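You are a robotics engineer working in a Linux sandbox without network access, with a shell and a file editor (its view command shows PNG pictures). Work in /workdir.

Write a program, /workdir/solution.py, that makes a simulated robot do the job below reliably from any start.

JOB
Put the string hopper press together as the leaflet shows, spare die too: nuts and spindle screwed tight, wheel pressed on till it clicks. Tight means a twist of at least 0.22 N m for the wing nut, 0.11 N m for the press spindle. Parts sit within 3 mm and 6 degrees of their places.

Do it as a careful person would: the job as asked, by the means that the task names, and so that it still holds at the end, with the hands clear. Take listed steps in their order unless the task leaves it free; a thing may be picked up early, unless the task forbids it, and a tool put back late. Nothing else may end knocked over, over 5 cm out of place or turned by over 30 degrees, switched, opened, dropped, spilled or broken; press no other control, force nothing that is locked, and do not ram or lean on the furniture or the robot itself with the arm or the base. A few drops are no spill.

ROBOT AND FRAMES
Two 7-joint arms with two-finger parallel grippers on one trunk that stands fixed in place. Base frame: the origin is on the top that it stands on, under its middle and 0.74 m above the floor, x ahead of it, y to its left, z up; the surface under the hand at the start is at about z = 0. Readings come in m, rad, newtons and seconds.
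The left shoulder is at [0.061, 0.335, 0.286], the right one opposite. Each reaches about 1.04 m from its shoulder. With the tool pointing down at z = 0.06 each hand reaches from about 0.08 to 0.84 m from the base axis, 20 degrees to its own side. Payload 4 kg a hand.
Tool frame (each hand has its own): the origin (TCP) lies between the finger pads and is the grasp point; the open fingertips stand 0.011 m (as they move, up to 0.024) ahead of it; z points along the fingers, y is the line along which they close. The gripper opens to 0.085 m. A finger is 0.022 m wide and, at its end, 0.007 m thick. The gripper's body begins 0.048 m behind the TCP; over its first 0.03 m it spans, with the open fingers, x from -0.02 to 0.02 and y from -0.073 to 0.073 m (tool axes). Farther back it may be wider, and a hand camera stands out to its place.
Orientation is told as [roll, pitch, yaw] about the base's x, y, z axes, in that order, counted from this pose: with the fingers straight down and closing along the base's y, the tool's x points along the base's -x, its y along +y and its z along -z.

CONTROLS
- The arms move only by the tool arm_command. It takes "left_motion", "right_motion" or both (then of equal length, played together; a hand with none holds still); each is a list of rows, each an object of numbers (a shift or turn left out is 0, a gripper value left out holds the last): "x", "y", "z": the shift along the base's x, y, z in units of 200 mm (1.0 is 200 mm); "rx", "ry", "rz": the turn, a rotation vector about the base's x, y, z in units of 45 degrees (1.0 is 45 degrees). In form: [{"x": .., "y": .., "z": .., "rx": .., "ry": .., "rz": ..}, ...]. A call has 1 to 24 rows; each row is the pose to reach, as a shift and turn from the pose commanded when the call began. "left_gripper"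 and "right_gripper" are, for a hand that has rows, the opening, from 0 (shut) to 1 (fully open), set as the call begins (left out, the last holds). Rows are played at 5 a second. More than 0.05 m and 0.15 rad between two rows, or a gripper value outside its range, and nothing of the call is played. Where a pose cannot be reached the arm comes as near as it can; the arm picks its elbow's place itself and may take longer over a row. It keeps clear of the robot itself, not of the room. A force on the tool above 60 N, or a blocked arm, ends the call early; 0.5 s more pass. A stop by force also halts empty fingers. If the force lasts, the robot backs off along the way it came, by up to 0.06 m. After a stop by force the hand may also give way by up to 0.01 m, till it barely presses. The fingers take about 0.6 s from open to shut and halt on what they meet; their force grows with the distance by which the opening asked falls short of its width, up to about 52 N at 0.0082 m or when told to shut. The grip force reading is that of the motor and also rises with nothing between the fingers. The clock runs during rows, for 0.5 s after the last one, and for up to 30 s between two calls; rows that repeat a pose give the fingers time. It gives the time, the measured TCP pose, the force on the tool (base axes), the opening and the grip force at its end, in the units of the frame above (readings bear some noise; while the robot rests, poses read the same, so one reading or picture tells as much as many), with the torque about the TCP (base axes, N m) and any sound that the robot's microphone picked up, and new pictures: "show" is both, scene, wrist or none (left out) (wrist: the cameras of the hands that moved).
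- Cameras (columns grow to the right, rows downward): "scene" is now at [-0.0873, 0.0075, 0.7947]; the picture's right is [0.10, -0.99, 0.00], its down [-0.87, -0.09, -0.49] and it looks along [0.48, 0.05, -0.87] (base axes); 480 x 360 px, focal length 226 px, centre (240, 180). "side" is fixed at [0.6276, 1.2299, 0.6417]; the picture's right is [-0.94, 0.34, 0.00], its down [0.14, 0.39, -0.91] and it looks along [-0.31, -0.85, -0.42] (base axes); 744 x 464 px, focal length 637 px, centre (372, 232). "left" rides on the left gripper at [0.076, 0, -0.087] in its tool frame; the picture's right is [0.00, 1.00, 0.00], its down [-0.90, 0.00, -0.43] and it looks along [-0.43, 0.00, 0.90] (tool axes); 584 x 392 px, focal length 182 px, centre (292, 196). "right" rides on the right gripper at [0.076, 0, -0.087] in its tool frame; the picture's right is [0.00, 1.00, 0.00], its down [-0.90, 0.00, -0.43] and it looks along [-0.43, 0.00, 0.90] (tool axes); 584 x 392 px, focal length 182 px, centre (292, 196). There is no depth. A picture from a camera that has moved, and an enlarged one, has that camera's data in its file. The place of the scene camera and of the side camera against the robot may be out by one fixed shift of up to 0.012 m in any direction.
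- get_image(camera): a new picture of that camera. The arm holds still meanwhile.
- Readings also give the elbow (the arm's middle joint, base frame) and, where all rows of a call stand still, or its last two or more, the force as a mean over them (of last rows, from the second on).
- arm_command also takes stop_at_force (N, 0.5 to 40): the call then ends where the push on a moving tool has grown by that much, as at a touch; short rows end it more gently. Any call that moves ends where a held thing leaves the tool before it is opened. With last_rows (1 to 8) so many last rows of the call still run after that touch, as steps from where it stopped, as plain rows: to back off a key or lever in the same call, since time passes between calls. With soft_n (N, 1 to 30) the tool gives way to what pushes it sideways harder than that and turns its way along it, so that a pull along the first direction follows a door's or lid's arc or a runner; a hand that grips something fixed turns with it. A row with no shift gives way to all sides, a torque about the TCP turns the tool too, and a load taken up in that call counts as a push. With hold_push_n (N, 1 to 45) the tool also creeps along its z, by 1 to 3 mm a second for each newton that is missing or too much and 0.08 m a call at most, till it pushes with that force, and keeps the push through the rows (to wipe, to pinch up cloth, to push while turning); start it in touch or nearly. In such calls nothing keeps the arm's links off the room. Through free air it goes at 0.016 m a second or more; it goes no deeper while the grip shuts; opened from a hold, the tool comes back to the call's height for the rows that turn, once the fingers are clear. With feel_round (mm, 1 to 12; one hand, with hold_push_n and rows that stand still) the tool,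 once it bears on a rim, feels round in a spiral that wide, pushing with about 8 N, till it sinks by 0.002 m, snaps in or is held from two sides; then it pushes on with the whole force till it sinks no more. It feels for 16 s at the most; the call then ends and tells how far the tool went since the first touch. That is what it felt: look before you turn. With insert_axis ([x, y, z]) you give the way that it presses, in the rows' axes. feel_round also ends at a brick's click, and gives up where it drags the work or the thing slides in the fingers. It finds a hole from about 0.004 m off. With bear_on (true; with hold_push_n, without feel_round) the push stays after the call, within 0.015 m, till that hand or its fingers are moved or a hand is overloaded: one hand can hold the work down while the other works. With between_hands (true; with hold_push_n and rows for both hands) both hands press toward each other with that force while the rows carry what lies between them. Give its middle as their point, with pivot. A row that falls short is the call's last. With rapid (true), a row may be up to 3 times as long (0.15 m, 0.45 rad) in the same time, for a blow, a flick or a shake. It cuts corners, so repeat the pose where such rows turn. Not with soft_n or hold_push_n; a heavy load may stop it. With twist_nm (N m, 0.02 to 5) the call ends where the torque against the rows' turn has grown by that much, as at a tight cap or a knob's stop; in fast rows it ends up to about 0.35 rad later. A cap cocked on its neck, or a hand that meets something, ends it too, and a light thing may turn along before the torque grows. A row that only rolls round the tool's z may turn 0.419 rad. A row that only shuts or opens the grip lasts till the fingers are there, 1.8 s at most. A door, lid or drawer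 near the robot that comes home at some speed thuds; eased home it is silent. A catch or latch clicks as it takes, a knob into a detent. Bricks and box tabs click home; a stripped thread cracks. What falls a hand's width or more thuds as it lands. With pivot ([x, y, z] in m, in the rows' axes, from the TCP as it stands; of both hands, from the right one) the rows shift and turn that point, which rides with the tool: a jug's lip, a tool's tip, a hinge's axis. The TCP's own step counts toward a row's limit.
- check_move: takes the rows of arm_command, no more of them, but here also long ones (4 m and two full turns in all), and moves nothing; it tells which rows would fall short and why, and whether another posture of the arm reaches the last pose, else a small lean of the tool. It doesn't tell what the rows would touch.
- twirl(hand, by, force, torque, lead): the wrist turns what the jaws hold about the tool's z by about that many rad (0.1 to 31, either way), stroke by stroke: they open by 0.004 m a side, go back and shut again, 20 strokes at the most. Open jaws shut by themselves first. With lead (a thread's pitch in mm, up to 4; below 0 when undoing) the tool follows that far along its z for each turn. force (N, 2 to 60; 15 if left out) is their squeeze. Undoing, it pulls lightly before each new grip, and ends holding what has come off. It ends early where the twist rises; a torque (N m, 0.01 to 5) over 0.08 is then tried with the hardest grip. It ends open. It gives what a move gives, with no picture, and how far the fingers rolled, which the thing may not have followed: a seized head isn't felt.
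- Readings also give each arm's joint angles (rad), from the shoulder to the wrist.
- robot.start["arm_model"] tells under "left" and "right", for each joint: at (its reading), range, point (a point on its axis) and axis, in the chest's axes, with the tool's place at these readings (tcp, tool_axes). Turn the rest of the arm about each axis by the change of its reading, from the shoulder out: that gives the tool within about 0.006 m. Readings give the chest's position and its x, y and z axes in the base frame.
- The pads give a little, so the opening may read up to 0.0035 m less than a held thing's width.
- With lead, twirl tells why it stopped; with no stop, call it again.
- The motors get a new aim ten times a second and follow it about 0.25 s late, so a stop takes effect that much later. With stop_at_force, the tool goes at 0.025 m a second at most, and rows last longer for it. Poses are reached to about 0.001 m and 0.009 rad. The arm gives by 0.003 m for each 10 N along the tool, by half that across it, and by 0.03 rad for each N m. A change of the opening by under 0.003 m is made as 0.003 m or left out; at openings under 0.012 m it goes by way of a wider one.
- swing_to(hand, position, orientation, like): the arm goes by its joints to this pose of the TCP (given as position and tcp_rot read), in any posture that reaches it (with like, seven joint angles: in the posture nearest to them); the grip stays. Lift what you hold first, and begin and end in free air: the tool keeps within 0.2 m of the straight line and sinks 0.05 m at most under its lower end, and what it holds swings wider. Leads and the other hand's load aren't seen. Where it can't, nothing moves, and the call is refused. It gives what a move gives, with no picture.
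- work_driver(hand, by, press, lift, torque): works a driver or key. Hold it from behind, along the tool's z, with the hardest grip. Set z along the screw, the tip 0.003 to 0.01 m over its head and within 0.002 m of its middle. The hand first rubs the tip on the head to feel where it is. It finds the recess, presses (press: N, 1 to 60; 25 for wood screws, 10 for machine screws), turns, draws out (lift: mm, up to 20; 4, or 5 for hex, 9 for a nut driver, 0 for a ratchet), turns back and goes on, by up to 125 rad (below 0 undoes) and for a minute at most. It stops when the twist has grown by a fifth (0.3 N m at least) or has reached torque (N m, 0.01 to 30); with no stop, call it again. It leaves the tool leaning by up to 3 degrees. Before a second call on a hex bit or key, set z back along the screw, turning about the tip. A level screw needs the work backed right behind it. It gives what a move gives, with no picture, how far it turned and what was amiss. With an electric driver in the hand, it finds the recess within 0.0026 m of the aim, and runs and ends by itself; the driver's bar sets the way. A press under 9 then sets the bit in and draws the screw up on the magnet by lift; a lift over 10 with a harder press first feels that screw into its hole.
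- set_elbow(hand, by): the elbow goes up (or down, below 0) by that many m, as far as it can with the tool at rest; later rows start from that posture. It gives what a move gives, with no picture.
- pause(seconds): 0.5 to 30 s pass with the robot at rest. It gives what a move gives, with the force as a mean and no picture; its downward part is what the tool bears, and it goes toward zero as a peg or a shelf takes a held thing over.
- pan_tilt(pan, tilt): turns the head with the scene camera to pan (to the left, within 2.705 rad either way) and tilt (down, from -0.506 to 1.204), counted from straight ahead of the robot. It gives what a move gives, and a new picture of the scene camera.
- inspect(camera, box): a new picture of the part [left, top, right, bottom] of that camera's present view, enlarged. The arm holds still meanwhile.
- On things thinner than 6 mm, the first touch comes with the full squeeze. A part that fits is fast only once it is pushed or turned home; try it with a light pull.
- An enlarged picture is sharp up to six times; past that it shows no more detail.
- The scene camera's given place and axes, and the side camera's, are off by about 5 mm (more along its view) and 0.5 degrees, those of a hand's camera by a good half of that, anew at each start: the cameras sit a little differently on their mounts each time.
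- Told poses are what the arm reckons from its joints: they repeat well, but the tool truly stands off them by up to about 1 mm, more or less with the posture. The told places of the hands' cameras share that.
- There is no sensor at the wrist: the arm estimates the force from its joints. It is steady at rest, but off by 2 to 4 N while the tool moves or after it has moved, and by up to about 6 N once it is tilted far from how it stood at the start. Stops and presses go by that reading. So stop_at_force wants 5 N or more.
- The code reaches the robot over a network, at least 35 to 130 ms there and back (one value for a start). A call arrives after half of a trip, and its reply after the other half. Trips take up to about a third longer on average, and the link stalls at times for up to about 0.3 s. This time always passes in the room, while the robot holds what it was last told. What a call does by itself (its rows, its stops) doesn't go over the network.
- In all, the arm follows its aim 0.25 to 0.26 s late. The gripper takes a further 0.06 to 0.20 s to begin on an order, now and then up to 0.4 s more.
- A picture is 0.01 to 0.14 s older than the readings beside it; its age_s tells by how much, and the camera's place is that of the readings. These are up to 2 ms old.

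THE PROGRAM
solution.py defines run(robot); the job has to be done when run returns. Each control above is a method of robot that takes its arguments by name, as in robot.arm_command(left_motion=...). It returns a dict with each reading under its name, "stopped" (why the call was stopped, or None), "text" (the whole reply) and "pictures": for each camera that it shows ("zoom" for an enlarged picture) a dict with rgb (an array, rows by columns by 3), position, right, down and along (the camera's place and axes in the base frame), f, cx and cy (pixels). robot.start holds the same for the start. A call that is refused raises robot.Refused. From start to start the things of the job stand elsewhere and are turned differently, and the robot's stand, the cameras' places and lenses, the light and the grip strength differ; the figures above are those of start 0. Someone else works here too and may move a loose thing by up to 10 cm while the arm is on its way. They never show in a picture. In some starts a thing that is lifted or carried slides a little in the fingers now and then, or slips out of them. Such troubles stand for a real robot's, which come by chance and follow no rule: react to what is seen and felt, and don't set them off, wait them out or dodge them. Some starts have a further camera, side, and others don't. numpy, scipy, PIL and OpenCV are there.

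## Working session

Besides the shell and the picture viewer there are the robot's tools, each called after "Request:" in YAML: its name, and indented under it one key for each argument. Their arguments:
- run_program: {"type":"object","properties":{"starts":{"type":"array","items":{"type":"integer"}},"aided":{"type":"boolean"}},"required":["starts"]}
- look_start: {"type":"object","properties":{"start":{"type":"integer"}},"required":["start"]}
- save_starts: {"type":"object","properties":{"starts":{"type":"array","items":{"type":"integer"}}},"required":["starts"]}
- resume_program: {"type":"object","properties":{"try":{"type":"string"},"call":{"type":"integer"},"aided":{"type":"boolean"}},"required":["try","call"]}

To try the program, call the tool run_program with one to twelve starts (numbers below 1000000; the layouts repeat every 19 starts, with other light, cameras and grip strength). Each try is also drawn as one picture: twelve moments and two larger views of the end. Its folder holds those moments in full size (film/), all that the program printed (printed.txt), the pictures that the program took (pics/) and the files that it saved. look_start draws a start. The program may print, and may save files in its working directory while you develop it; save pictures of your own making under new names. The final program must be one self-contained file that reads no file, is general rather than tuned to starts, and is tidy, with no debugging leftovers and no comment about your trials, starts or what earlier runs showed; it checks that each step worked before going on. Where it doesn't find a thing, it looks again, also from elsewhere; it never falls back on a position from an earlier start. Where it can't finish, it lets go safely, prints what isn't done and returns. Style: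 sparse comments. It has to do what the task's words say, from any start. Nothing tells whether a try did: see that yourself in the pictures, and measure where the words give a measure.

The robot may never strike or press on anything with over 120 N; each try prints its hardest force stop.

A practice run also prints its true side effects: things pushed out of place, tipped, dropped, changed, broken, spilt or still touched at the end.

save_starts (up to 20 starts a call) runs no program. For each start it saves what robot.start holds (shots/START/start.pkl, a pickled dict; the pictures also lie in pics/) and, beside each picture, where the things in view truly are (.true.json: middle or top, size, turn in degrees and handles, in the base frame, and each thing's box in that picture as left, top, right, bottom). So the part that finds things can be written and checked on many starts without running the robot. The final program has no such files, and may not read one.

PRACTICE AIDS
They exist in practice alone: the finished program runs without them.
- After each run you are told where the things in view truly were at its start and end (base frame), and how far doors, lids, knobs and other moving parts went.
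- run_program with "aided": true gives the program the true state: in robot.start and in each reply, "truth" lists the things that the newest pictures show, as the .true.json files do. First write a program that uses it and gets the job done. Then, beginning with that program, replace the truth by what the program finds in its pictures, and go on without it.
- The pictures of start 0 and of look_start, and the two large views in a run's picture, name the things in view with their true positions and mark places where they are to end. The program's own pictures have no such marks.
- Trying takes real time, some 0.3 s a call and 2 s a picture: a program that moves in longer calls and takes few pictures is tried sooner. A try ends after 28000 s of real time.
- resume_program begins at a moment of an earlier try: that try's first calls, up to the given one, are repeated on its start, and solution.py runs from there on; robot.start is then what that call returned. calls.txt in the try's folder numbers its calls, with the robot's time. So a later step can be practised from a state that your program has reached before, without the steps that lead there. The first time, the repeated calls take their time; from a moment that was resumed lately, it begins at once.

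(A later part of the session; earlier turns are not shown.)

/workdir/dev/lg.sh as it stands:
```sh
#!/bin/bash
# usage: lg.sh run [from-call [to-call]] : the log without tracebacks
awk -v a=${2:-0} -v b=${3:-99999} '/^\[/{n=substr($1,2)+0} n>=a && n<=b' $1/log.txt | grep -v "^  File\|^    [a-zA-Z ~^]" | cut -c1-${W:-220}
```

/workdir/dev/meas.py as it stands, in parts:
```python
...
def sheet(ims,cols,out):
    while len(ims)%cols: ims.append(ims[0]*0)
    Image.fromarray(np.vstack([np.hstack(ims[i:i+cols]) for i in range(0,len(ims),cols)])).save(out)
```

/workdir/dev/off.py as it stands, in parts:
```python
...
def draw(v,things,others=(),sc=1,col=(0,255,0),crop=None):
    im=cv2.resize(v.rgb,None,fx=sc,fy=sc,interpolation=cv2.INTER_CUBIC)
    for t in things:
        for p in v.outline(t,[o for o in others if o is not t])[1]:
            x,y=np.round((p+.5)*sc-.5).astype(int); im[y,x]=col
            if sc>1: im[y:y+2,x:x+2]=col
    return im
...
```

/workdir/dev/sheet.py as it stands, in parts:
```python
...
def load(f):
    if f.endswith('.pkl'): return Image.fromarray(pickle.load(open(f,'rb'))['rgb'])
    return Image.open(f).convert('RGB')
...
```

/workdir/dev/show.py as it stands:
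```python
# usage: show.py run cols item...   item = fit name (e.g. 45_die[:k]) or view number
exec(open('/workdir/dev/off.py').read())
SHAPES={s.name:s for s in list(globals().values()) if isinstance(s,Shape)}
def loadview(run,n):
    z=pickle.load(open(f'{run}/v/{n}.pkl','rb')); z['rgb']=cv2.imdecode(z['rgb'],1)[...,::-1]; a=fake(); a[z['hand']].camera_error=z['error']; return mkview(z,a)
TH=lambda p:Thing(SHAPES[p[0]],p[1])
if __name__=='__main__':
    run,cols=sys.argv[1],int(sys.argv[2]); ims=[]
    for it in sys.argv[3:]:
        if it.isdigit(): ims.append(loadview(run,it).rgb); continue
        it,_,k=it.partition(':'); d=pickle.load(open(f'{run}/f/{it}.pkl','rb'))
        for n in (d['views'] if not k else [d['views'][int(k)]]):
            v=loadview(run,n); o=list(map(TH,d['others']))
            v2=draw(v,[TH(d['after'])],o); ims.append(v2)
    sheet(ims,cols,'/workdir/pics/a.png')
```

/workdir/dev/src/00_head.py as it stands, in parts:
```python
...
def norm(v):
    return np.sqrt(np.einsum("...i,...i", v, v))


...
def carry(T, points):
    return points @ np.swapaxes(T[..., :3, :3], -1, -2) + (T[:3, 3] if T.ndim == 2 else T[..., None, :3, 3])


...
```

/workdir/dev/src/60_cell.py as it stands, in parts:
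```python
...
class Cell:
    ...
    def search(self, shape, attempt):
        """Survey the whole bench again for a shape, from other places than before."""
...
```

```bash
cd /workdir; cat > /tmp/o1.py <<'E'
exec(open('/workdir/dev/show.py').read().split("if __name__")[0])
run='runs/039_start59'
d=pickle.load(open(f'{run}/f/141_bracket.pkl','rb')); s=pickle.load(open(f'{run}/f/138_stand.pkl','rb'))
b=TH(d['after']); st=TH(s['after'])
print('eyes',np.round(carry(b.pose,np.array([[.08,0,0],[-.08,0,0]]))*1e3,1).tolist())
print('posts',np.round(carry(st.pose,np.array([[.08,.03,.182],[-.08,.03,.182]]))*1e3,1).tolist())
v=loadview(run,141); v2=loadview(run,138)
sheet([draw(v,[b,st],[b,st]),draw(v2,[st],[st])],1,'/workdir/pics/a.png')
im=cv2.imread('/workdir/pics/a.png'); cv2.imwrite('/workdir/pics/a.png',cv2.resize(im,None,fx=1.7,fy=1.7,interpolation=cv2.INTER_CUBIC))
E
python3 /tmp/o1.py; grep -h "bracket\|bridge" /dev/null; for r in runs/038_* runs/039_*; do echo -n "$r: "; grep -c "feel_round" $r/log.txt; done | tr '\n' ' '
```

```text
eyes [[389.2, 45.3, 204.8], [389.6, -114.7, 204.8]]
posts [[389.8, -114.8, 191.8], [389.6, 45.2, 191.8]]
runs/038_start47: 24 runs/038_start48: 0 runs/038_start49: 0 runs/038_start50: 0 runs/038_start51: 0 runs/038_start52: 0 runs/038_start53: 1 runs/038_start54: 0 runs/038_start55: 0 runs/038_start56: 0 runs/039_start47: 1 runs/039_start49: 3 runs/039_start51: 0 runs/039_start52: 0 runs/039_start54: 0 runs/039_start56: 0 runs/039_start57: 0 runs/039_start58: 1 runs/039_start59: 2 runs/039_start60: 0 runs/039_start61: 1 runs/039_start62: 1 
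```

View /workdir/pics/a.png

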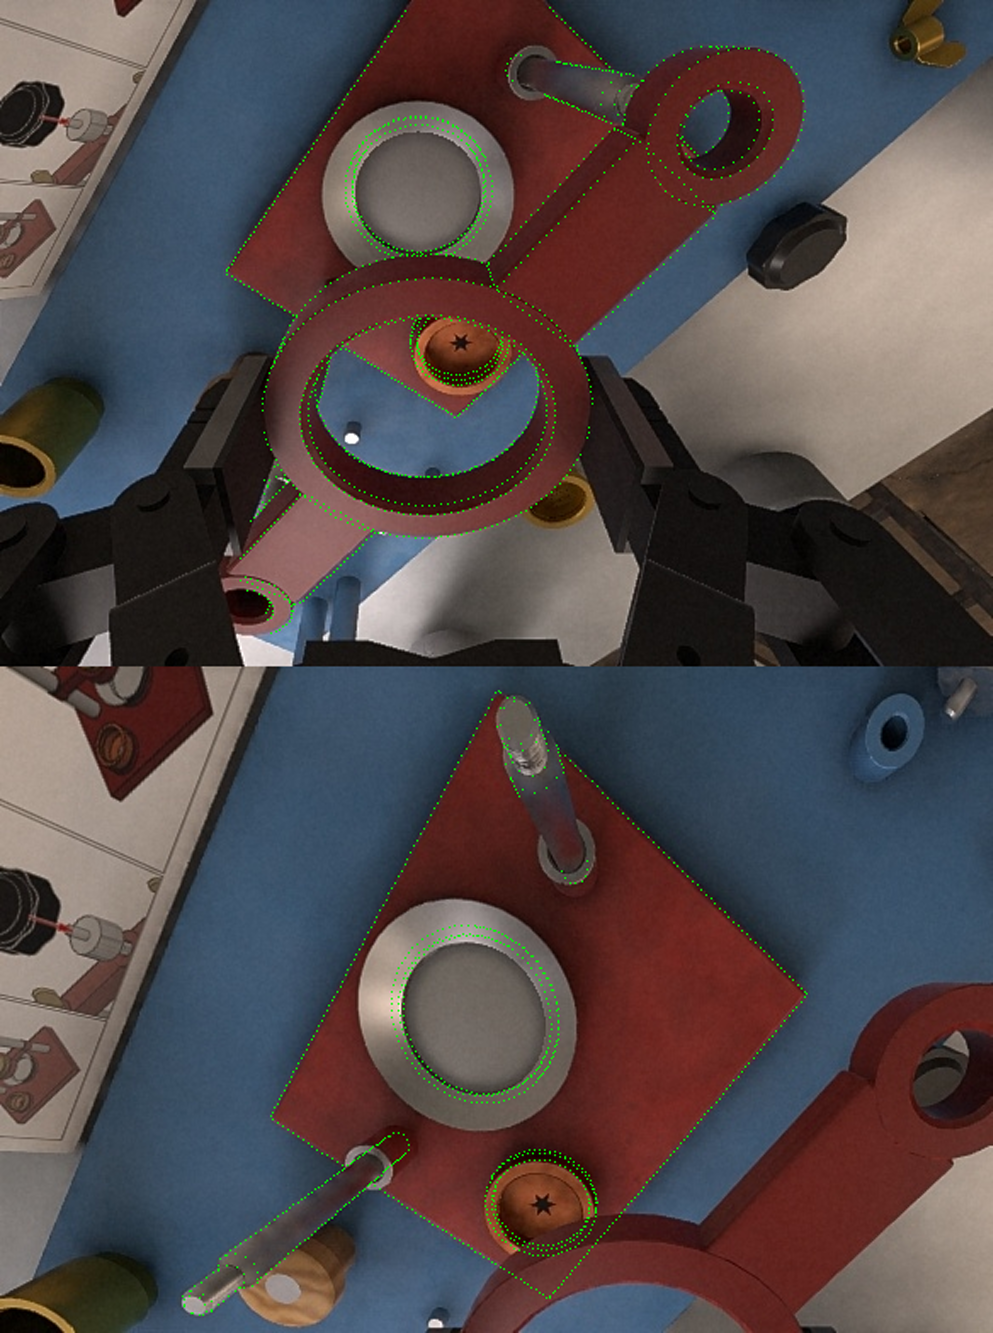

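```bash
cd /workdir; for r in 038_start53 039_start47 039_start58 039_start61 039_start62; do echo "## $r"; grep -B3 -A3 "feel_round" runs/$r/log.txt | cut -c1-200; done; grep -n "sight_held" runs/038_*/log.txt runs/039_*/log.txt | python3 -c "
import sys,re
import numpy as np
for l in sys.stdin:
    m=re.search(r'd \[([^\]]*)\] r \[([^\]]*)\]',l)
    d=np.array(m[1].split(),float); r=np.array(m[2].split(),float)
    if np.linalg.norm(d)>3.5 or np.linalg.norm(r)>6: print(l[5:190].strip())
" | head -70
```

```text
## 038_start53
[660 t=1233] bring press spindle [659] score 0.00 n 0 d [0. 0. 0.] r [0. 0. 0.] at [387.4 -86.1 184.2] tilt 0.0
[661 t=1234]     arm_c r [-0.2 -0.9  1.2 -0.3  0.2 -0.4]  -> [381.7 -79.1 253.3] F [-1.3  0.1  0.5] T [ 0. -1. -4.] o 58.0 ff 38.5 j7 -1.868  
[662 t=1236]     arm_c r [ -0.  -0. -24.   0.   0.   0.] {'stop_at_force': 10} -> [381.2 -79.8 240.9] F [-1.5  0.9  1.2] T [ -8. -10.   3.] o 58.0 ff 38.4 j7 -1.878 STOP stopped in row 1 (right hand):
[663 t=1240]     arm_c r [0 0 0 0 0 0] {'hold_push_n': 10, 'feel_round': 4, 'insert_axis': [0, 0, -1]} -> [383.6 -78.9 230. ] F [-2.2 -0.1  2.5] T [ 16. -33.  11.] o 58.0 ff 38.4 j7 -1.89 STOP stopped
[664 t=1241]     arm_c r [-0.  -0.  -0.7  0.   0.   0. ] {'stop_at_force': 10} -> [383.7 -78.9 230. ] F [-2.3 -0.7  4.3] T [ 13. -32.  10.] o 58.0 ff 38.7 j7 -1.892  
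[665 t=1242]     arm_c r [0 0 0 0 0 0] {'right_gripper': 0.812} -> [384.  -78.9 229. ] F [-2.3 -0.5  1.7] T [ 14. -24.  20.] o 69.6 ff 0.1 j7 -1.892  
[666 t=1246]     arm_c r [-18.5  24.2  51.7   0.    0.    0. ] {'stop_at_force': 12} -> [366.  -54.3 280.1] F [-1.5  0.5  0.2] T [ -7. -28.   3.] o 69.6 ff 0.1 j7 -1.897  
## 039_start47
[307 t=490] sight_held wing nut [307] score 0.65 n 93 d [-0.5  0.5  0.6] r [ 0.3 -0.3  0.2] at [360.3  91.2 215. ] tilt 0.5
[308 t=490]     arm_c l [-0.3  0.9  0.1  0.1 -0.5 -0. ]  -> [334.8  94.9 224.8] F [-0.3  1.4 -1.1] T [-13. -16. -14.] o 12.5 ff 37.4 j7 -0.267  
[309 t=492]     arm_c l [ -0.   -0.  -20.6   0.    0.    0. ] {'stop_at_force': 10} -> [334.3  95.  211.4] F [ 0.4  1.5 -1.2] T [ -7. -26. -15.] o 12.5 ff 38.0 j7 -0.295 STOP stopped in row 1 (left ha
[310 t=510]     arm_c l [0 0 0 0 0 0] {'hold_push_n': 10, 'feel_round': 4, 'insert_axis': [0, 0, -1]} -> [335.9  93.  202.7] F [ 6.5 -1.8  5.9] T [ 14. -43. -49.] o 12.5 ff 37.1 j7 -0.302  left joints
[311 t=511]     arm_c l [0.  0.  1.5 0.  0.  0. ] {'stop_at_force': 10} -> [335.8  93.  202.8] F [ 6.7 -1.7  3.2] T [ 15. -46. -50.] o 12.5 ff 37.8 j7 -0.302  
[312 t=512]     arm_c l [0 0 0 0 0 0] {'left_gripper': 0.276} -> [335.9  93.  202.7] F [-0.4  2.  -1.2] T [ -3. -31. -36.] o 23.0 ff 0.1 j7 -0.3  
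[313 t=515]     arm_c l [-48.  -35.1   7.8   0.    0.    0. ] {'stop_at_force': 12} -> [285.2  59.  208.6] F [-0.4  1.3 -1.6] T [ 12. -29. -26.] o 23.0 ff 0.1 j7 -0.25  
## 039_start58
[300 t=482]     arm_c l [ 0.7 -1.1 -0.3  0.3  0.   0.3]  -> [412.8  59.1 222.2] F [-3.5 -2.6 -2.2] T [-15.  12.  39.] o 12.4 ff 45.3 j7 -0.89  
[301 t=482]     arm_c l [ 0.1  0.3  0.9  0.3 -0.  -0.1]  -> [413.   59.5 223.6] F [-4.2 -2.9 -2.3] T [-15.  12.  45.] o 12.4 ff 45.6 j7 -0.892  
[302 t=484]     arm_c l [ -0.   -0.  -21.5   0.    0.    0. ] {'stop_at_force': 10} -> [412.7  58.7 209. ] F [-2.5 -3.6 -3.1] T [-21.  32.  32.] o 12.4 ff 46.2 j7 -0.869 STOP stopped in row 1 (left ha
[303 t=502]     arm_c l [0 0 0 0 0 0] {'hold_push_n': 10, 'feel_round': 4, 'insert_axis': [0, 0, -1]} -> [410.1  57.6 201.6] F [ 11.6 -14.7   6.3] T [-24.  24.  52.] o 12.4 ff 45.7 j7 -0.85  left join
[304 t=502]     arm_c l [0.  0.  0.5 0.  0.  0. ] {'stop_at_force': 10} -> [410.1  57.7 201.6] F [ 11.6 -15.2   4.3] T [-19.  21.  53.] o 12.4 ff 45.5 j7 -0.852  
[305 t=504]     arm_c l [0 0 0 0 0 0] {'left_gripper': 0.275} -> [410.2  57.7 201.5] F [-2.4 -4.  -2. ] T [-2. 26. 17.] o 22.8 ff 0.0 j7 -0.852  
[306 t=507]     arm_c l [16.9 57.6 -0.3  0.   0.   0. ] {'stop_at_force': 12} -> [420.4 118.7 198.1] F [-2.9 -2.3 -2.5] T [-22.  10.  35.] o 22.8 ff 0.1 j7 -0.888  
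## 039_start61
[80 t=156]     arm_c l [-1.  -0.9  0.   0.1  0.1  0.1]  -> [407.2  98.4  76.2] F [-1.6  1.6 -1.9] T [-29.   2.  26.] o 4.4 ff 37.3 j7 -1.803  
[81 t=157]     arm_c l [ 0.4 -0.8 -0.9  0.1  0.1  0.1]  -> [407.8  97.4  75. ] F [-1.6  1.7 -1.5] T [-44.   8.  22.] o 4.4 ff 36.8 j7 -1.817  
[82 t=158]     arm_c l [ -0.   -0.  -18.7   0.    0.    0. ] {'stop_at_force': 10} -> [408.3  97.   61.3] F [-0.7  0.  -0.3] T [-12.  18.  28.] o 4.4 ff 36.4 j7 -1.796 STOP stopped in row 1 (left hand
[83 t=163]     arm_c l [0 0 0 0 0 0] {'hold_push_n': 10, 'feel_round': 4, 'insert_axis': [0, 0, -1]} -> [406.   94.6  54.2] F [-2.2  0.   0.7] T [-6.  8. 26.] o 4.4 ff 36.4 j7 -1.772 STOP stopped in r
[84 t=164]     arm_c l [0.  0.  2.1 0.  0.  0. ] {'stop_at_force': 10} -> [405.9  94.6  55.7] F [-2.1  0.2 -0.5] T [ 4. -2. 28.] o 4.4 ff 37.2 j7 -1.775  
[85 t=165]     arm_c l [0 0 0 0 0 0] {'left_gripper': 0.181} -> [406.1  94.5  55.8] F [-2.4  0.3  0.1] T [ 0.  2. 32.] o 16.0 ff 0.1 j7 -1.775  
[86 t=168]     arm_c l [26.9 42.8 32.3  0.   0.   0. ] {'stop_at_force': 12} -> [432.7 137.4  88.7] F [-1.8  0.3  2.1] T [  9. -12.   3.] o 16.0 ff 0.1 j7 -1.824  
## 039_start62
[627 t=1233] bring press spindle [627] score 0.63 n 26 d [-0.4 -0.3 -0. ] r [0. 0. 0.] at [292.7  24.3 183.2] tilt 0.0
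[628 t=1234]     arm_c l [ 0.9  0.3 -0.2 -0.2 -0.1  0.4]  -> [293.9  25.  249. ] F [ 0.8  0.7 -0.4] T [ 3. 17.  3.] o 58.0 ff 39.8 j7 1.866  
[629 t=1235]     arm_c l [ -0.   -0.  -23.3   0.    0.    0. ] {'stop_at_force': 10} -> [293.4  24.4 236.6] F [1.6 0.1 1. ] T [ 4. 46.  7.] o 58.0 ff 39.5 j7 1.862 STOP stopped in row 1 (left hand): t
[630 t=1238]     arm_c l [0 0 0 0 0 0] {'hold_push_n': 10, 'feel_round': 4, 'insert_axis': [0, 0, -1]} -> [292.3  24.8 227.1] F [0.5 0.5 1.7] T [ 7.  4. 10.] o 58.0 ff 39.5 j7 1.841 STOP stopped in ro
[631 t=1239]     arm_c l [-0.  -0.  -1.4  0.   0.   0. ] {'stop_at_force': 10} -> [292.3  24.8 227.1] F [0.4 0.8 3.3] T [7. 5. 9.] o 58.0 ff 39.6 j7 1.843  
[632 t=1240]     arm_c l [0 0 0 0 0 0] {'left_gripper': 0.812} -> [292.1  24.4 225.5] F [0.4 0.7 1.2] T [-7.  6.  1.] o 68.9 ff 0.0 j7 1.841  
[633 t=1243]     arm_c l [-0.5  0.2 60.   0.   0.   0. ] {'stop_at_force': 12} -> [291.9  25.2 285.9] F [ 1.8  0.7 -0.3] T [-1. 19.  4.] o 68.9 ff 0.0 j7 1.864  
038_start47/log.txt:627:[548 t=990] sight_held wing nut [548] score 0.64 n 95 d [ 1.1  1.3 -3.2] r [ -0.9 -12.   -5.3] at [361.3  93.7 217.4] tilt 11.5
038_start47/log.txt:755:[659 t=1304] sight_held wing nut [659] score 0.37 n 86 d [-0.2  0.9 -3.4] r [  0.8 -11.4  -0.5] at [357.5  87.7 216.6] tilt 10.0
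038_start53/log.txt:253:[224 t=343] sight_held barrel [224] score 0.71 n 524 d [-2.1 -0.2  3.5] r [ 0.4 -0.   0.1] at [387.6 -85.9 124.6] tilt 0.2
038_start53/log.txt:694:[616 t=1004] sight_held press spindle [616] score 0.59 n 264 d [1.5 0.1 3.2] r [-0.1  1.4 -0.2] at [392.3 -80.8 220.9] tilt 1.8
038_start54/log.txt:75:[66 t=119] sight_held catch dish [66] score 0.43 n 670 d [ 1.2 -1.6 -3. ] r [2.8 0.4 0.2] at [541.5 370.5  75.6] tilt 15.1
039_start49/log.txt:179:[157 t=301] sight_held barrel bracket [157] score 0.36 n 835 d [4.9 0.  0.7] r [-0.4 -0.5 -0.7] at [ 395.4 -161.4  209.5] tilt 0.7
039_start49/log.txt:180:[157 t=301] sight_held barrel bracket [157] score 0.50 n 795 d [4.7 0.  0.9] r [-0.7 -0.7 -6.2] at [ 395.5 -161.5  209.3] tilt 1.0
039_start49/log.txt:307:[270 t=477] sight_held long spacer [270] score 0.70 n 242 d [ 1.9 -0.6  4.5] r [ 0.  -0.4 -0. ] at [ 475.9 -183.   239.8] tilt 0.5
039_start51/log.txt:80:[69 t=134] sight_held catch dish [69] score 0.46 n 695 d [-0.  -2.2  2.9] r [ 2.6 -0.5  0.2] at [538.1 438.1  77.3] tilt 14.7
039_start52/log.txt:469:[417 t=745] sight_held wing nut [417] score 0.83 n 94 d [ 0.7 -0.1 -0.3] r [-5.9 -2.3 -4.9] at [ 280.7 -280.2   77.7] tilt 90.1
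039_start54/log.txt:85:[75 t=134] sight_held catch dish [75] score 0.48 n 684 d [ 3.3  1.4 -2.5] r [-0.3  2.7 -0. ] at [344.9  55.5  55.2] tilt 1.8
039_start54/log.txt:86:[75 t=134] sight_held catch dish [75] score 0.47 n 682 d [ 3.4  1.5 -2.8] r [-0.4  2.8  0. ] at [344.7  55.3  55.3] tilt 1.8
039_start57/log.txt:561:[487 t=855] sight_held wing nut [487] score 0.57 n 141 d [ 1.5 -0.1 -0. ] r [-13.    4.6  -0.5] at [ 478.8 -168.3  309.1] tilt 70.2
039_start57/log.txt:571:[497 t=871] sight_held wing nut [497] score 0.76 n 97 d [ 1.3 -0.3 -2.7] r [ 1.3 -8.6  1.2] at [ 479.1 -167.6  310.4] tilt 70.5
039_start61/log.txt:85:[75 t=152] sight_held catch dish [75] score 0.41 n 788 d [-0.5 -0.1  3.7] r [ 0.1 -0.2 -0.5] at [358.1  52.4  53.8] tilt 0.3
039_start61/log.txt:86:[75 t=152] sight_held catch dish [75] score 0.41 n 786 d [-0.5 -0.1  3.8] r [-0.  -0.6 -0.8] at [358.   52.3  53.8] tilt 0.4
039_start61/log.txt:91:[79 t=155] sight_held catch dish [79] score 0.37 n 770 d [ 0.5  0.9 -4. ] r [-0.3  0.4  0.4] at [362.2  58.8  56.3] tilt 0.3
```

```bash
cd /workdir; cat dev/src/45_search.py; cat dev/src/00_head.py
```

```text
# ---------------------------------------------------------- finding things

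FOUND, LIKELY, SURE = 0.24, 0.42, 0.5
ROLLERS = (SHORT_SPACER, LONG_SPACER, BARREL, PISTON, SPINDLE, NUT)


def find_plate(shape, colour, views, height, keep=lambda points: points):
    """The rectangular thing whose top, at that height, is the largest patch of its colour."""
    cell, corner = 4 * MM, np.array([-0.1, -0.9])
    ground = np.zeros((250, 450), np.uint8)
    for view in views:
        points = keep(view.onto(np.argwhere(view.colours[colour])[::2, ::-1], height))
        cells = ((points[:, :2] - corner) / cell).astype(int)
        ground[tuple(cells[((cells >= 0) & (cells < ground.shape)).all(1)].T)] = 1
    ground = cv2.morphologyEx(cv2.morphologyEx(ground, cv2.MORPH_CLOSE, np.ones((3, 3))), cv2.MORPH_OPEN, np.ones((7, 7)))
    patches, count = ndimage.label(ground)
    if not count:
        raise Setback(f"the {shape.name} was not seen")
    sizes = np.bincount(patches.ravel())
    sizes[0] = 0
    chosen = sizes > (0.1 if shape is MAT else 0.99) * sizes.max()
    middle, _, angle = cv2.minAreaRect(np.argwhere(chosen[patches]).astype(np.float32))
    at = np.r_[corner + (np.array(middle) + 0.5) * cell, MAT_TOP]
    guesses = [Thing(shape, frame(at, turn((angle + quarter) * DEG * Z))) for quarter in (0, 90, 180, 270)]
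    guesses = [g for g in guesses if shape is not MAT or g.pose[0, 0] > 0.7]
    best = max((fit(g, views, spread((7, 7, 3), (0, 0, 2)), reach=0.02) for g in guesses), key=lambda f: f.score)
    if best.score < 0.2:
        raise Setback(f"the {shape.name} was not recognised")
    best.thing.pose[2, 3] = MAT_TOP
    return best.thing


def headroom(thing, supports):
    """How far the thing could sink before it lay on one of the supports or on the table."""
    supports = [t for t in supports if t.shape in (MAT, FIXTURES, STAND)]
    points = thing.points
    lowest = points[:, 2].min()
    points = points[points[:, 2] < lowest + 0.03]
    points = points[::1 + len(points) // 200]
    levels = np.arange(0.06, -0.0005, -0.001)
    balls = np.concatenate([points + (levels - lowest)[:, None, None] * Z, np.zeros((len(levels), len(points), 1))], -1)
    touching = gap_to(supports, balls, 0.002) < -0.3 * MM
    return lowest - (levels[touching].max() + 0.001 if touching.any() else 0)


def attitudes(shape, any_way):
    """Orientations in which the shape is likely to lie, or all."""
    def round_about(tilt, rolls):
        arc = np.pi if (shape.order == 2 and tilt == 0) or (shape.reversible and tilt == 90) else 2 * np.pi
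        n = max(1, int(arc * shape.radius * max(abs(np.sin(tilt * DEG)), shape.order == 2) / 0.006))
        return [turn(arc * i / n * Z) @ turn(tilt * DEG * X) @ turn(roll * DEG * Z) for i in range(n) for roll in rolls]

    rolls = {NUT: range(0, 180, 30), WHEEL: (0, 22)}.get(shape, (0,))
    if any_way:
        return [R for tilt in range(0, 91 if shape.reversible else 181, 15) for R in round_about(tilt, rolls)]
    if shape in ROLLERS:
        tilts = {BARREL: (0, 90, 180), SPINDLE: (90,)}.get(shape, (0, 90))
        return [R for tilt in tilts for R in round_about(tilt, (0,))]
    return [R for tilt in ((0,) if shape.order == 2 else (0, 18)) for R in round_about(tilt, rolls)]


def hunt(shape, spot, view, maps, supports, any_way):
    """Rough poses near the spot where the shape's edges match the view's edge maps, with their scores."""
    reach, guesses = 0.8 * shape.radius + 0.012, []
    steps = np.arange(-reach, reach, 0.003)
    shifts = np.stack(np.meshgrid(steps, steps), -1).reshape(-1, 2).astype(np.float32)
    shifts = shifts[norm(shifts) < reach]
    _, rows, columns = maps.shape
    for R in attitudes(shape, any_way):
        thing = Thing.about(shape, spot, R)
        thing.pose[2, 3] += MAT_TOP - thing.points[:, 2].min()
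        points, uv, normals, _ = view.outline(thing, spacing=6)
        if len(points) > 12:
            points, uv, normals = (a[::1 + len(points) // 80] for a in (points, uv, normals))
            ways = np.round(np.arctan2(normals[:, 1], normals[:, 0]) * 12 / np.pi).astype(np.int32) % 12
            slopes = (view.project(points + 0.01 * np.eye(3)[:2, None])[0] - uv).astype(np.float32) * 100
            u, v = (np.clip(shifts @ slopes[..., i] + (uv[:, i] + 0.5).astype(np.float32), 0, size - 1).astype(np.int32)
                    for i, size in enumerate((columns, rows)))
            scores = maps.take((ways * rows + v) * columns + u).mean(1)
            guesses.append((scores.max(), Thing(shape, shifted(thing.pose, np.r_[shifts[scores.argmax()], 0]))))
    distinct = []
    for score, thing in sorted(guesses, key=lambda g: -g[0]):
        if len(distinct) < 4 and all(angle_between(thing.axis, t.axis) > 16 * DEG for _, t in distinct):
            ray = thing.middle - view.pose[:3, 3]
            thing.pose[:3, 3] -= ray / ray[2] * headroom(thing, supports)
            distinct.append((score, thing))
    return distinct


def refine(thing, views, others, shift=3.0, tilt=6.0):
    """Fit a part that lies loose; where it rests square on a level support, it is held to that."""
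    twist, supports = 10.0 if thing.shape.order else 0.0, others
    others = [t for t in others if t.shape is not MAT]
    axes = thing.pose[:3, :3]
    freedom = spread((shift, shift, min(shift, 2.5)), 0)
    freedom[3:, 3:] = axes * np.array([tilt, tilt, twist / (5 if thing.shape.radius > 0.06 else 1)]) * DEG
    free = fit(thing, views, freedom, others, reach=(2 * shift + 2) * MM)
    free.score -= 0.05 * np.clip(-headroom(free.thing, supports) / MM - 2.5, 0, 4)
    axis = free.thing.axis
    standing = abs(axis[2]) > 0.7
    if not standing and not thing.shape.order:
        side = unit(np.cross(Z, axis))
        free.thing = Thing.about(thing.shape, free.thing.middle, np.c_[side, np.cross(axis, side), axis])
    square = np.sign(axis[2]) * Z if standing else unit(axis * [1, 1, 0])
    if angle_between(axis, square) < 25 * DEG:
        level = Thing.about(thing.shape, free.thing.middle, swing_between(axis, square) @ free.thing.pose[:3, :3])
        sink = headroom(level, supports)
        level.pose[2, 3] -= sink
        freedom = spread((1, 1, 0.5), (0, 0, 2 * (not standing or thing.shape.order > 0)))
        freedom[3:, 3] = square * twist / 2 * DEG * (not standing)
        held = fit(level, views, freedom, others, reach=3 * MM, rounds=2)
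        if abs(sink) < 8 * MM and held.score > free.score - (0.15 if angle_between(axis, square) < 4 * DEG else 0.05):
            return held
    return free


def colour_share(colour, points, views):
    masks = [(view, view.silhouette(points) > 0) for view in views]
    return sum(view.colours[colour][mask].sum() for view, mask in masks) / max(sum(mask.sum() for _, mask in masks), 1)


def has_its_colour(thing, views):
    shares = {colour: colour_share(colour, thing.points, views) for colour in ("red", "copper", "wood", "brass")}
    if thing.shape.colour in shares:
        return shares[thing.shape.colour] > 0.2
    return max(shares.values()) < 0.25 or shares["red"] > 0.25


def novelty(thing, views, strange, others):
    """The share of the thing's outline that lies on edges nothing else accounts for."""
    hits = [strange[v][tuple(np.round(v.outline(thing, others)[1][:, ::-1]).astype(int).T)] for v in views]
    return np.concatenate(hits).mean()


def overlap(a, b):
    return norm(a.middle - b.middle) < a.shape.radius + b.shape.radius and (
        min(a.distance(b.points).min(), b.distance(a.points).min()) < -2 * MM
        or norm(a.middle - b.middle) < 0.01)


def find_parts(wanted, views, known, within, any_way=False):
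    """Fits, best first, of the wanted shapes to what the views show beside the known things."""
    wanted, finds, tried = list(wanted), [], []
    strange = {v: v.unexplained(known) for v in views}
    while wanted and len(tried) < 40:
        clouds = {v: v.onto(np.argwhere(strange[v])[::3, ::-1], 0.02) for v in views}
        area = np.concatenate([3 * (norm(c - v.pose[:3, 3]) / v.f / MM) ** 2 for v, c in clouds.items()])
        points = np.concatenate(list(clouds.values()))
        keep = within(points) & np.all([norm(points - spot) > 0.022 for spot in tried], 0)
        points, area = points[keep], area[keep]
        near = cdist(points[::1 + len(points) // 400], points) < 0.025
        if not len(points) or (near @ area).max() < 150:
            break
        spot = points[near[(near @ area).argmax()]].mean(0)
        tried.append(spot)
        close = sorted((v for v in views if v.sees(spot[None])[0]), key=lambda v: norm(v.project(spot)[0] / v.rgb.shape[1::-1] - 0.5))
        if not close:
            continue
        patch = spot + 0.02 * np.array([heading(a) for a in range(6)])
        maps = close[0].edge_maps * (0.5 + 0.5 * cv2.dilate(np.float32(strange[close[0]]), close[0].brush(7 * MM)))
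        shapes = [s for s in dict.fromkeys(wanted) if s.colour not in HUES or colour_share(s.colour, patch, close) > 0.04]
        guesses = sorted((g for s in shapes for g in hunt(s, spot, close[0], maps, known, any_way)), key=lambda g: -g[0])
        guesses = [t for score, t in guesses if score > 0.35 and has_its_colour(t, close)]
        others = known + [f.thing for f in finds]
        fits = [refine(t, close, others) for t in guesses[:10]]
        fits = [f for f in fits if f.score > FOUND and f.count > 30 and abs(headroom(f.thing, known)) < 0.008 + 0.05 * any_way
                and within(f.thing.points).any() and has_its_colour(f.thing, close) and novelty(f.thing, close, strange, others) > 0.3
                and not any(overlap(f.thing, t) for t in others if t.shape in KIT or t.shape is SOCKET)]
        if fits:
            best = max(fits, key=lambda f: (f.score - 0.12) * sum((strange[v] * v.silhouette(f.thing.points)).sum() for v in close))
            finds.append(best)
            tried.pop()
            strange = {v: strange[v] & v.unexplained([best.thing]) for v in views}
            if best.score > SURE:
                wanted.remove(best.thing.shape)
    return sorted(finds, key=lambda f: -f.score)
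"""Assembles the string hopper press in the order of its leaflet.

Parts are found and measured by fitting models of their shapes to the edges in
the hand cameras' pictures. Grips and arm postures are chosen against the same
models, and every step is checked by sight or by feel before the next begins.
"""
import re
from collections import Counter
from dataclasses import dataclass
from functools import cache, cached_property
from itertools import product

import cv2
import numpy as np
from scipy import ndimage
from scipy.optimize import least_squares
from scipy.sparse.csgraph import dijkstra
from scipy.spatial.distance import cdist
from scipy.spatial.transform import Rotation

MM = 1e-3
DEG = np.pi / 180
X, Y, Z = np.eye(3)
DOWN = np.diag([-1.0, 1.0, -1.0])
HANDS = ("left", "right")


class Setback(Exception):
    """An attempt did not work out and may be tried afresh."""


class Refusal(Setback):
    """The robot did not take a call."""


class Blocked(Setback):
    """A hand met something that was not expected there."""

    def __init__(self, arm):
        super().__init__(f"something is in the {arm.name} hand's way")
        self.spot = arm.tool[:3, 3]


class Astray(Setback):
    """A thing is not where it was believed to be."""

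    def __init__(self, thing, why):
        super().__init__(f"the {thing.shape.name} {why}")
        self.thing = thing


class Missing(Setback):
    """No part of a shape is known to lie anywhere."""

    def __init__(self, shape):
        super().__init__(f"the {shape.name} was not found")


# ---------------------------------------------------------------- geometry

def norm(v):
    return np.sqrt(np.einsum("...i,...i", v, v))


def unit(v):
    return v / np.maximum(norm(v), 1e-12)[..., None]


def turn(rotvec):
    return Rotation.from_rotvec(rotvec).as_matrix()


def rotvec(R):
    return Rotation.from_matrix(R).as_rotvec()


def frame(p=(0, 0, 0), R=np.eye(3)):
    T = np.eye(4)
    T[:3, :3], T[:3, 3] = R, p
    return T


def spin(angle):
    return frame(R=turn(angle * Z))


def inverse(T):
    return np.linalg.inv(T)


def carry(T, points):
    return points @ np.swapaxes(T[..., :3, :3], -1, -2) + (T[:3, 3] if T.ndim == 2 else T[..., None, :3, 3])


def shifted(T, offset):
    T = T.copy()
    T[..., :3, 3] += offset
    return T


def twisted(T, twist, about):
    R = turn(twist[3:])
    return frame(about + twist[:3] - R @ about, R) @ T


def swing_between(a, b):
    """The least rotation that takes direction a to direction b."""
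    axis = np.cross(a, b)
    return turn(unit(axis) * np.arctan2(norm(axis), a @ b))


def angle_between(a, b):
    return np.arctan2(norm(np.cross(a, b)), (a * b).sum(-1))


def heading(angle):
    return np.array([np.cos(angle), np.sin(angle), 0.0])


def along(a, b, step):
    n = max(1, int(round(norm(b - a) / step)))
    return a + (np.arange(n)[:, None] + 0.5) / n * (b - a)
```

```bash
cd /workdir; W=190 dev/lg.sh runs/039_start56 420 530 | grep -v "arm_c\|  swing [lr]" | head -70; cat dev/trace.py
```

```text
[424 t=744] sight_loose wing nut [424] score 0.66 n 273 d [-3.7 -4.   0.4] r [17.1 -5.4  0.6] at [ 146.1 -289.2   19.1] tilt 89.9
[424 t=744] !!!! SETBACK the wing nut needs another grip as it now lies
[424 t=744] ==== STEP 12 wing nut
[424 t=744] plan wing nut cpu 1.0 from [ 146.1 -289.2   19.1] to SNATCH left 0.87 w 24 z [0.57, -0.82, -0.01] at [-12.1  17.4  11.8]
[427 t=748] sight_loose wing nut [427] score 0.69 n 261 d [-0.  -0.3 -0.3] r [-0.2  0.   0.1] at [ 146.1 -289.5   18.8] tilt 90.0
[429 t=750] sight_loose wing nut [429] score 0.68 n 252 d [-0.3 -0.1 -0.2] r [-0.2  0.1 -0.3] at [ 145.8 -289.6   18.6] tilt 90.0
[433 t=755] SETDOWN left
[447 t=785] update wing nut [445, 447] score 0.63 n 154 d [-4.3  6.4  0.2] r [0.2 0.1 1.9] at [ 256.7 -378.2   18.8] tilt 90.0
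[447 t=785] find_parts [] [445, 447] cpu 0
[447 t=785] plan wing nut cpu 2.2 from [ 256.7 -378.2   18.8] to mat [ 301.1 -384.    10. ] right 3.86 w 21 z [-0.17, -0.98, -0.0] at [ 3.5 20.  10.7]
[450 t=794] sight_loose wing nut [450] score 0.71 n 296 d [ 0.1 -1.5 -0.9] r [-1.5  0.   0.4] at [ 256.8 -379.7   17.9] tilt 90.0
[452 t=797] sight_loose wing nut [452] score 0.70 n 280 d [-0.3 -0.  -0. ] r [ 0.4 -0.   0.1] at [ 256.5 -379.7   17.9] tilt 90.0
[456 t=801] sight_held wing nut [456] score 0.78 n 220 d [ 0.5 -0.  -0.3] r [-0.5  0.5 -0.2] at [ 256.5 -380.3   78. ] tilt 89.6
[460 t=807] sight_held wing nut [460] score 0.79 n 220 d [-0.   0.3 -0.4] r [ 0.   0.3 -0.2] at [ 301.1 -384.4   31.4] tilt 90.1
[464 t=814] plan wing nut cpu 1.6 from [ 301.1 -384.    18.9] to press stand [198.8 -65.8 184. ] right 2.48 w 12 z [-0.28, -0.87, -0.42] at [22.7 18.2 28. ]
[467 t=819] sight_loose wing nut [467] score 0.62 n 309 d [ 2.7  0.9 -1. ] r [ 4.9 17.7 -0.8] at [ 303.8 -383.2   17.9] tilt 90.0
[467 t=819] !!!! SETBACK the wing nut needs another grip as it now lies
[467 t=819] ==== STEP 12 wing nut
[467 t=819] plan wing nut cpu 0.5 from [ 303.8 -383.2   17.9] to SNATCH right 1.09 w 23 z [0.06, -1.0, 0.0] at [-1.3 21.2 11.3]
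[470 t=823] sight_loose wing nut [470] score 0.69 n 299 d [ 0.2 -1.   0.8] r [-0.2 -0.6  1.1] at [ 304.  -384.1   18.6] tilt 90.0
[472 t=825] sight_loose wing nut [472] score 0.69 n 274 d [-0.   0.3 -0. ] r [ 0.1  0.3 -0.2] at [ 304.  -383.8   18.6] tilt 90.0
[477 t=831] SETDOWN right
[486 t=846] update wing nut [484, 486] score 0.62 n 136 d [0.5 0.  0. ] r [-0.3 -0.3  1.4] at [ 261.6 -384.2   18.9] tilt 90.0
[486 t=846] find_parts [] [484, 486] cpu 0
[486 t=846] plan wing nut cpu 1.0 from [ 261.6 -384.2   18.9] to press stand [198.8 -65.8 184. ] right 5.48 w 12 z [0.0, 1.0, 0.0] at [ 16.9 -18.5  19.2]
[489 t=852] sight_loose wing nut [489] score 0.65 n 288 d [-0.2 -1.6 -0.6] r [0.2 1.6 0.1] at [ 261.4 -385.8   18.3] tilt 90.0
[491 t=854] sight_loose wing nut [491] score 0.65 n 202 d [-0.  -0.5  0.1] r [-0.1 -0.5 -0.2] at [ 261.3 -386.4   18.4] tilt 90.0
[495 t=859] sight_held wing nut [495] score 0.84 n 79 d [ 0.1  0.3 -0.6] r [-0.1  1.8 -0.8] at [ 261.3 -386.1   79.1] tilt 89.0
[496 t=861] !!!! SETBACK swing_to was refused: it found no way there; nothing moved
[497 t=861] REFUSED swing_to swing_to was refused: it found no way there; nothing moved
[498 t=864] !!!! SETBACK swing_to was refused: it found no way there; nothing moved
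[499 t=864] REFUSED swing_to swing_to was refused: it found no way there; nothing moved
[505 t=878] sight_stand press stand [505] score 0.68 n 127 d [-0.3  1.   0.4] r [0. 0. 0.] at [281.6 -44.9 104.4] tilt 0.0
[508 t=880] sight_held wing nut [508] score 0.71 n 83 d [ 0.8 -1.1  0.8] r [-0.2 -0.2 -0.1] at [200.1 -65.2 215.7] tilt 0.6
[513 t=887] upright wing nut score 0.60 n 294 d [-0.4 -1.1  1.2] foot 175.2 yaw 90 tilt 0.2
[514 t=889] !!!! SETBACK no clear way for the right arm
[514 t=889] ==== STEP 12 wing nut
[515 t=893] !!!! SETBACK swing_to was refused: it found no way there; nothing moved
[516 t=893] REFUSED swing_to swing_to was refused: it found no way there; nothing moved
[517 t=894] !!!! SETBACK swing_to was refused: it found no way there; nothing moved
[518 t=894] REFUSED swing_to swing_to was refused: it found no way there; nothing moved
[518 t=894] ==== STEP 12 wing nut
[519 t=895] !!!! SETBACK no clear way for the right arm
[519 t=895] ==== STEP 12 wing nut
[520 t=899] !!!! SETBACK no clear way for the right arm
[520 t=899] ==== STEP 12 wing nut
[521 t=903] !!!! SETBACK no clear way for the right arm
[521 t=903] ==== STEP 12 wing nut
[522 t=907] !!!! SETBACK no clear way for the right arm
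[522 t=907] ==== STEP 12 wing nut
[530 t=926] upright wing nut score 0.66 n 294 d [-0.9 -0.8 -0.5] foot 173.5 yaw 93 tilt 0.0


# ---- dev harness
import pickle, time, traceback, base64, zlib, os, inspect as _inspect
np.set_printoptions(precision=1, suppress=True, linewidth=200)
_LOG = open("log.txt", "w")
_N = dict(calls=0, pics=0, cell=None, depth=0)
def log(*a):
    c = _N["cell"]
    print(f"[{_N['calls']} t={c.readings['time_s'] if c else 0:.0f}]", *a, file=_LOG, flush=True)
_call = Cell.call
def _traced_call(self, control, **k):
    _N["cell"] = self
    try:
        r = _call(self, control, **k)
    except Exception as e:
        _N["calls"] += 1; log("REFUSED", control, e); raise
    _N["calls"] += 1
    if control not in ("inspect",):
        h = k.get("hand") or ("left" if "left_motion" in k else "right")
        rows = k.get(h + "_motion")
        last = np.array([rows[-1].get(n, 0) for n in ("x", "y", "z", "rx", "ry", "rz")]) * [200, 200, 200, 45, 45, 45] if rows else ""
        opts = {a: (round(b, 3) if isinstance(b, float) else b) for a, b in k.items() if not a.endswith("motion") and a not in ("hand", "position", "like", "orientation")}
        txt = [l for l in r["text"].split("\n") if not any(l.startswith(p) for p in ("left_", "right_", "time_s", "chest", "head"))]
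        log("   ", control[:5], h[0], last, opts or "", "->", np.array(r[h + "_position"]) * 1e3, "F", np.array(r[h + "_force"]), "T", np.array(r[h + "_ft_torque"]) * 100,
            "o", round(r[h + "_opening"] * 1e3, 1), "ff", r[h + "_finger_force"], "j7", r[h + "_joint angles"][6], "STOP " + r["stopped"][:140] if r["stopped"] else "", " | ".join(l for l in txt if not l.startswith("stopped"))[:400] if (r["stopped"] or control == "twirl" or "feel_round" in k or "hear" in r["text"] or "sound" in r["text"].lower()) else "")
    return r
Cell.call = _traced_call
def dumpview(v):
    return dict(rgb=v.rgb, f=v.f, cx=v.centre[0] + .5, cy=v.centre[1] + .5, position=v.told[:3, 3], right=v.told[:3, 0], down=v.told[:3, 1],
                along=v.told[:3, 2], hand=v.arm.name, tool=v.tool_, opening=v.opening_, q=v.q_, error=v.arm.camera_error)
_vinit = View.__init__
def _vi(self, picture, arm):
    _vinit(self, picture, arm); self.tool_, self.opening_, self.q_ = arm.tool, arm.opening, [a.joints for a in arm.cell.arms]
    self.n_ = _N["calls"]
    z = dumpview(self); z["rgb"] = cv2.imencode(".jpg", self.rgb[..., ::-1], [1, 96])[1]
    os.makedirs("v", exist_ok=True); pickle.dump(z, open(f"v/{self.n_}.pkl", "wb"))
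View.__init__ = _vi
def _plain(t): return (t.shape.name, t.pose)
def _fitlog(f):
    def g(thing, views, *a, **k):
        _N["depth"] += 1
        try: r = f(thing, views, *a, **k)
        finally: _N["depth"] -= 1
        views = [v for v in views if v]
        if _N["depth"] == 0 and views:
            who = _inspect.stack()[1].function
            axes = views[0].tool_[:3, :3] if who == "sight_held" else np.eye(3)
            log(who, thing.shape.name, [v.n_ for v in views], f"score {r.score:.2f} n {r.count}", "d", (r.thing.middle - thing.middle) @ axes * 1e3, "r", rotvec(r.thing.pose[:3, :3] @ thing.pose[:3, :3].T) @ axes / DEG, "at", r.thing.middle * 1e3, "tilt %.1f" % (angle_between(r.thing.axis, Z) / DEG))
            c = _N["cell"]
            os.makedirs("f", exist_ok=True)
            pickle.dump(dict(views=[v.n_ for v in views], before=_plain(thing), after=_plain(r.thing), others=[_plain(t) for t in c.obstacles(thing) + [a.held for a in c.arms if a.held and a.held is not thing]]), open(f"f/{_N['calls']}_{thing.shape.name.split()[-1]}.pkl", "wb"))
        return r
    return g
def _quiet(f):
    def g(*a, **k):
        _N["depth"] += 1; t0 = time.process_time()
        try: r = f(*a, **k)
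        finally: _N["depth"] -= 1
        if f.__name__ == "find_parts": log("find_parts", [s.name for s in a[0]] if len(a[0]) < 6 else len(a[0]), [v.n_ for v in a[1]], "cpu %.0f" % (time.process_time() - t0), *(f"\n  found      {x.thing.shape.name} {x.score:.2f} {x.thing.middle * 1e3} tilt {angle_between(x.thing.axis, Z) / DEG:.0f}" for x in r))
        if f.__name__ == "choose_plan": log("plan", a[1].name, "cpu %.1f" % (time.process_time() - t0), "from", r.part.middle * 1e3, "to", *((r.goal.host.shape.name, r.goal.pose[:3, 3] * 1e3) if r.goal else ["SNATCH"]), r.arm.name, "%.2f" % r.cost, "w %.0f" % (r.grip.width * 1e3), "z", r.grip.pose[:3, 2].round(2).tolist(), "at", r.grip.pose[:3, 3] * 1e3)
        return r
    return g
fit, refine = _fitlog(fit), _fitlog(refine)
find_parts, find_plate, calibrate, choose_plan = map(_quiet, (find_parts, find_plate, calibrate, choose_plan))
_ho, _sd = hand_over, set_down
def hand_over(g, m): log("HANDOVER from", g.name, "w %.0f" % (m.grip.width * 1e3), "at", m.poses[0, :3, 3] * 1e3, "z", m.poses[:, :3, 2].round(2).tolist()); return _ho(g, m)
def set_down(a): log("SETDOWN", a.name); return _sd(a)
SHAPES = {s.name: s for s in globals().values() if isinstance(s, Shape)}
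def save_state(cell, todo):
    st = dict(todo=todo, start=_N["start"], calls=_N["calls"], stand=_plain(cell.stand), scenery=list(map(_plain, cell.scenery)), loose=list(map(_plain, cell.loose)),
              fitted=list(map(_plain, cell.fitted)), busy=[a.name for a in cell.busy], arms=[(a.camera_error, a.held and _plain(a.held), a.grip) for a in cell.arms], rested=[a.rested for a in cell.arms], readings={k: v for k, v in cell.readings.items() if k not in ("pictures", "truth")})
    os.makedirs("s", exist_ok=True); pickle.dump(st, open(f"s/{_N['calls']}.pkl", "wb"))
def load_state(robot, st):
    now = robot.start
    class R:
        start = st["start"]
        def __getattr__(s, n): return getattr(robot, n)
    cell = Cell(R()); cell.readings = now if "left_position" in now else st["readings"]
    T = lambda p: Thing(SHAPES[p[0]], p[1])
    cell.stand, cell.scenery, cell.loose, cell.fitted = T(st["stand"]), *(list(map(T, st[k])) for k in ("scenery", "loose", "fitted"))
    cell.mat, cell.socket = cell.scenery[:2]
    cell.busy = {a for a in cell.arms if a.name in st["busy"]}
    for a, (e, h, g) in zip(cell.arms, st["arms"]): a.camera_error, a.held, a.grip = e, h and T(h), g
    for a, r in zip(cell.arms, st.get("rested", ())): a.rested = r
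    _N.update(calls=st["calls"], start=st["start"], cell=cell)
    return cell
_do_step = do_step
def do_step(cell, i):
    log("==== STEP", i, STEPS[i].shape.name); save_state(cell, i)
    return _do_step(cell, i)
_recover = recover
def recover(cell, i, *a):
    save_state(cell, i); return _recover(cell, i, *a)
_su = sight_upright
def sight_upright(arm, part, tilt):
    _N["depth"] += 1
    try: r = _su(arm, part, tilt)
    finally: _N["depth"] -= 1
    log("upright", part.shape.name, f"score {r.score:.2f} n {r.count}", "d", (r.thing.middle - part.middle) * 1e3, "foot %.1f" % ((r.thing.pose[2, 3] - arm.cell.stand.pose[2, 3]) * 1e3), "yaw %.0f" % (np.arctan2(r.thing.pose[1, 0], r.thing.pose[0, 0]) / DEG % 180), "tilt %.1f" % (angle_between(r.thing.axis, Z) / DEG))
    os.makedirs("f", exist_ok=True)
    pickle.dump(dict(views=[_N["calls"]], before=_plain(part), after=_plain(r.thing), others=[_plain(t) for t in arm.cell.obstacles(part)]), open(f"f/{_N['calls']}_{part.shape.name.split()[-1]}.pkl", "wb"))
    return r
_ns = nut_stroke
def nut_stroke(*a):
    r = _ns(*a); log("TWIST %.2f" % r); return r
_sinit = Setback.__init__
def _si(self, *a):
    log("!!!! SETBACK", *a); _sinit(self, *a)
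Setback.__init__ = _si
RESUME = None
EXPERIMENT = None
_run = run
def run(robot):
    try:
        if RESUME:
            st = pickle.loads(zlib.decompress(base64.b64decode(RESUME)))
            cell = load_state(robot, st)
            return EXPERIMENT(cell) if EXPERIMENT else (assemble(cell, list(range(st["todo"], len(STEPS)))), stand_clear(cell))
        s = robot.start
        _N["start"] = {**{k: v for k, v in s.items() if k not in ("pictures", "truth")}, "pictures": {h: {k: v for k, v in s["pictures"][h].items() if k != "rgb"} for h in HANDS}}
        _run(robot)
    except Exception:
        log(traceback.format_exc()); print(traceback.format_exc().splitlines()[-1])
    finally:
        log("END")
```

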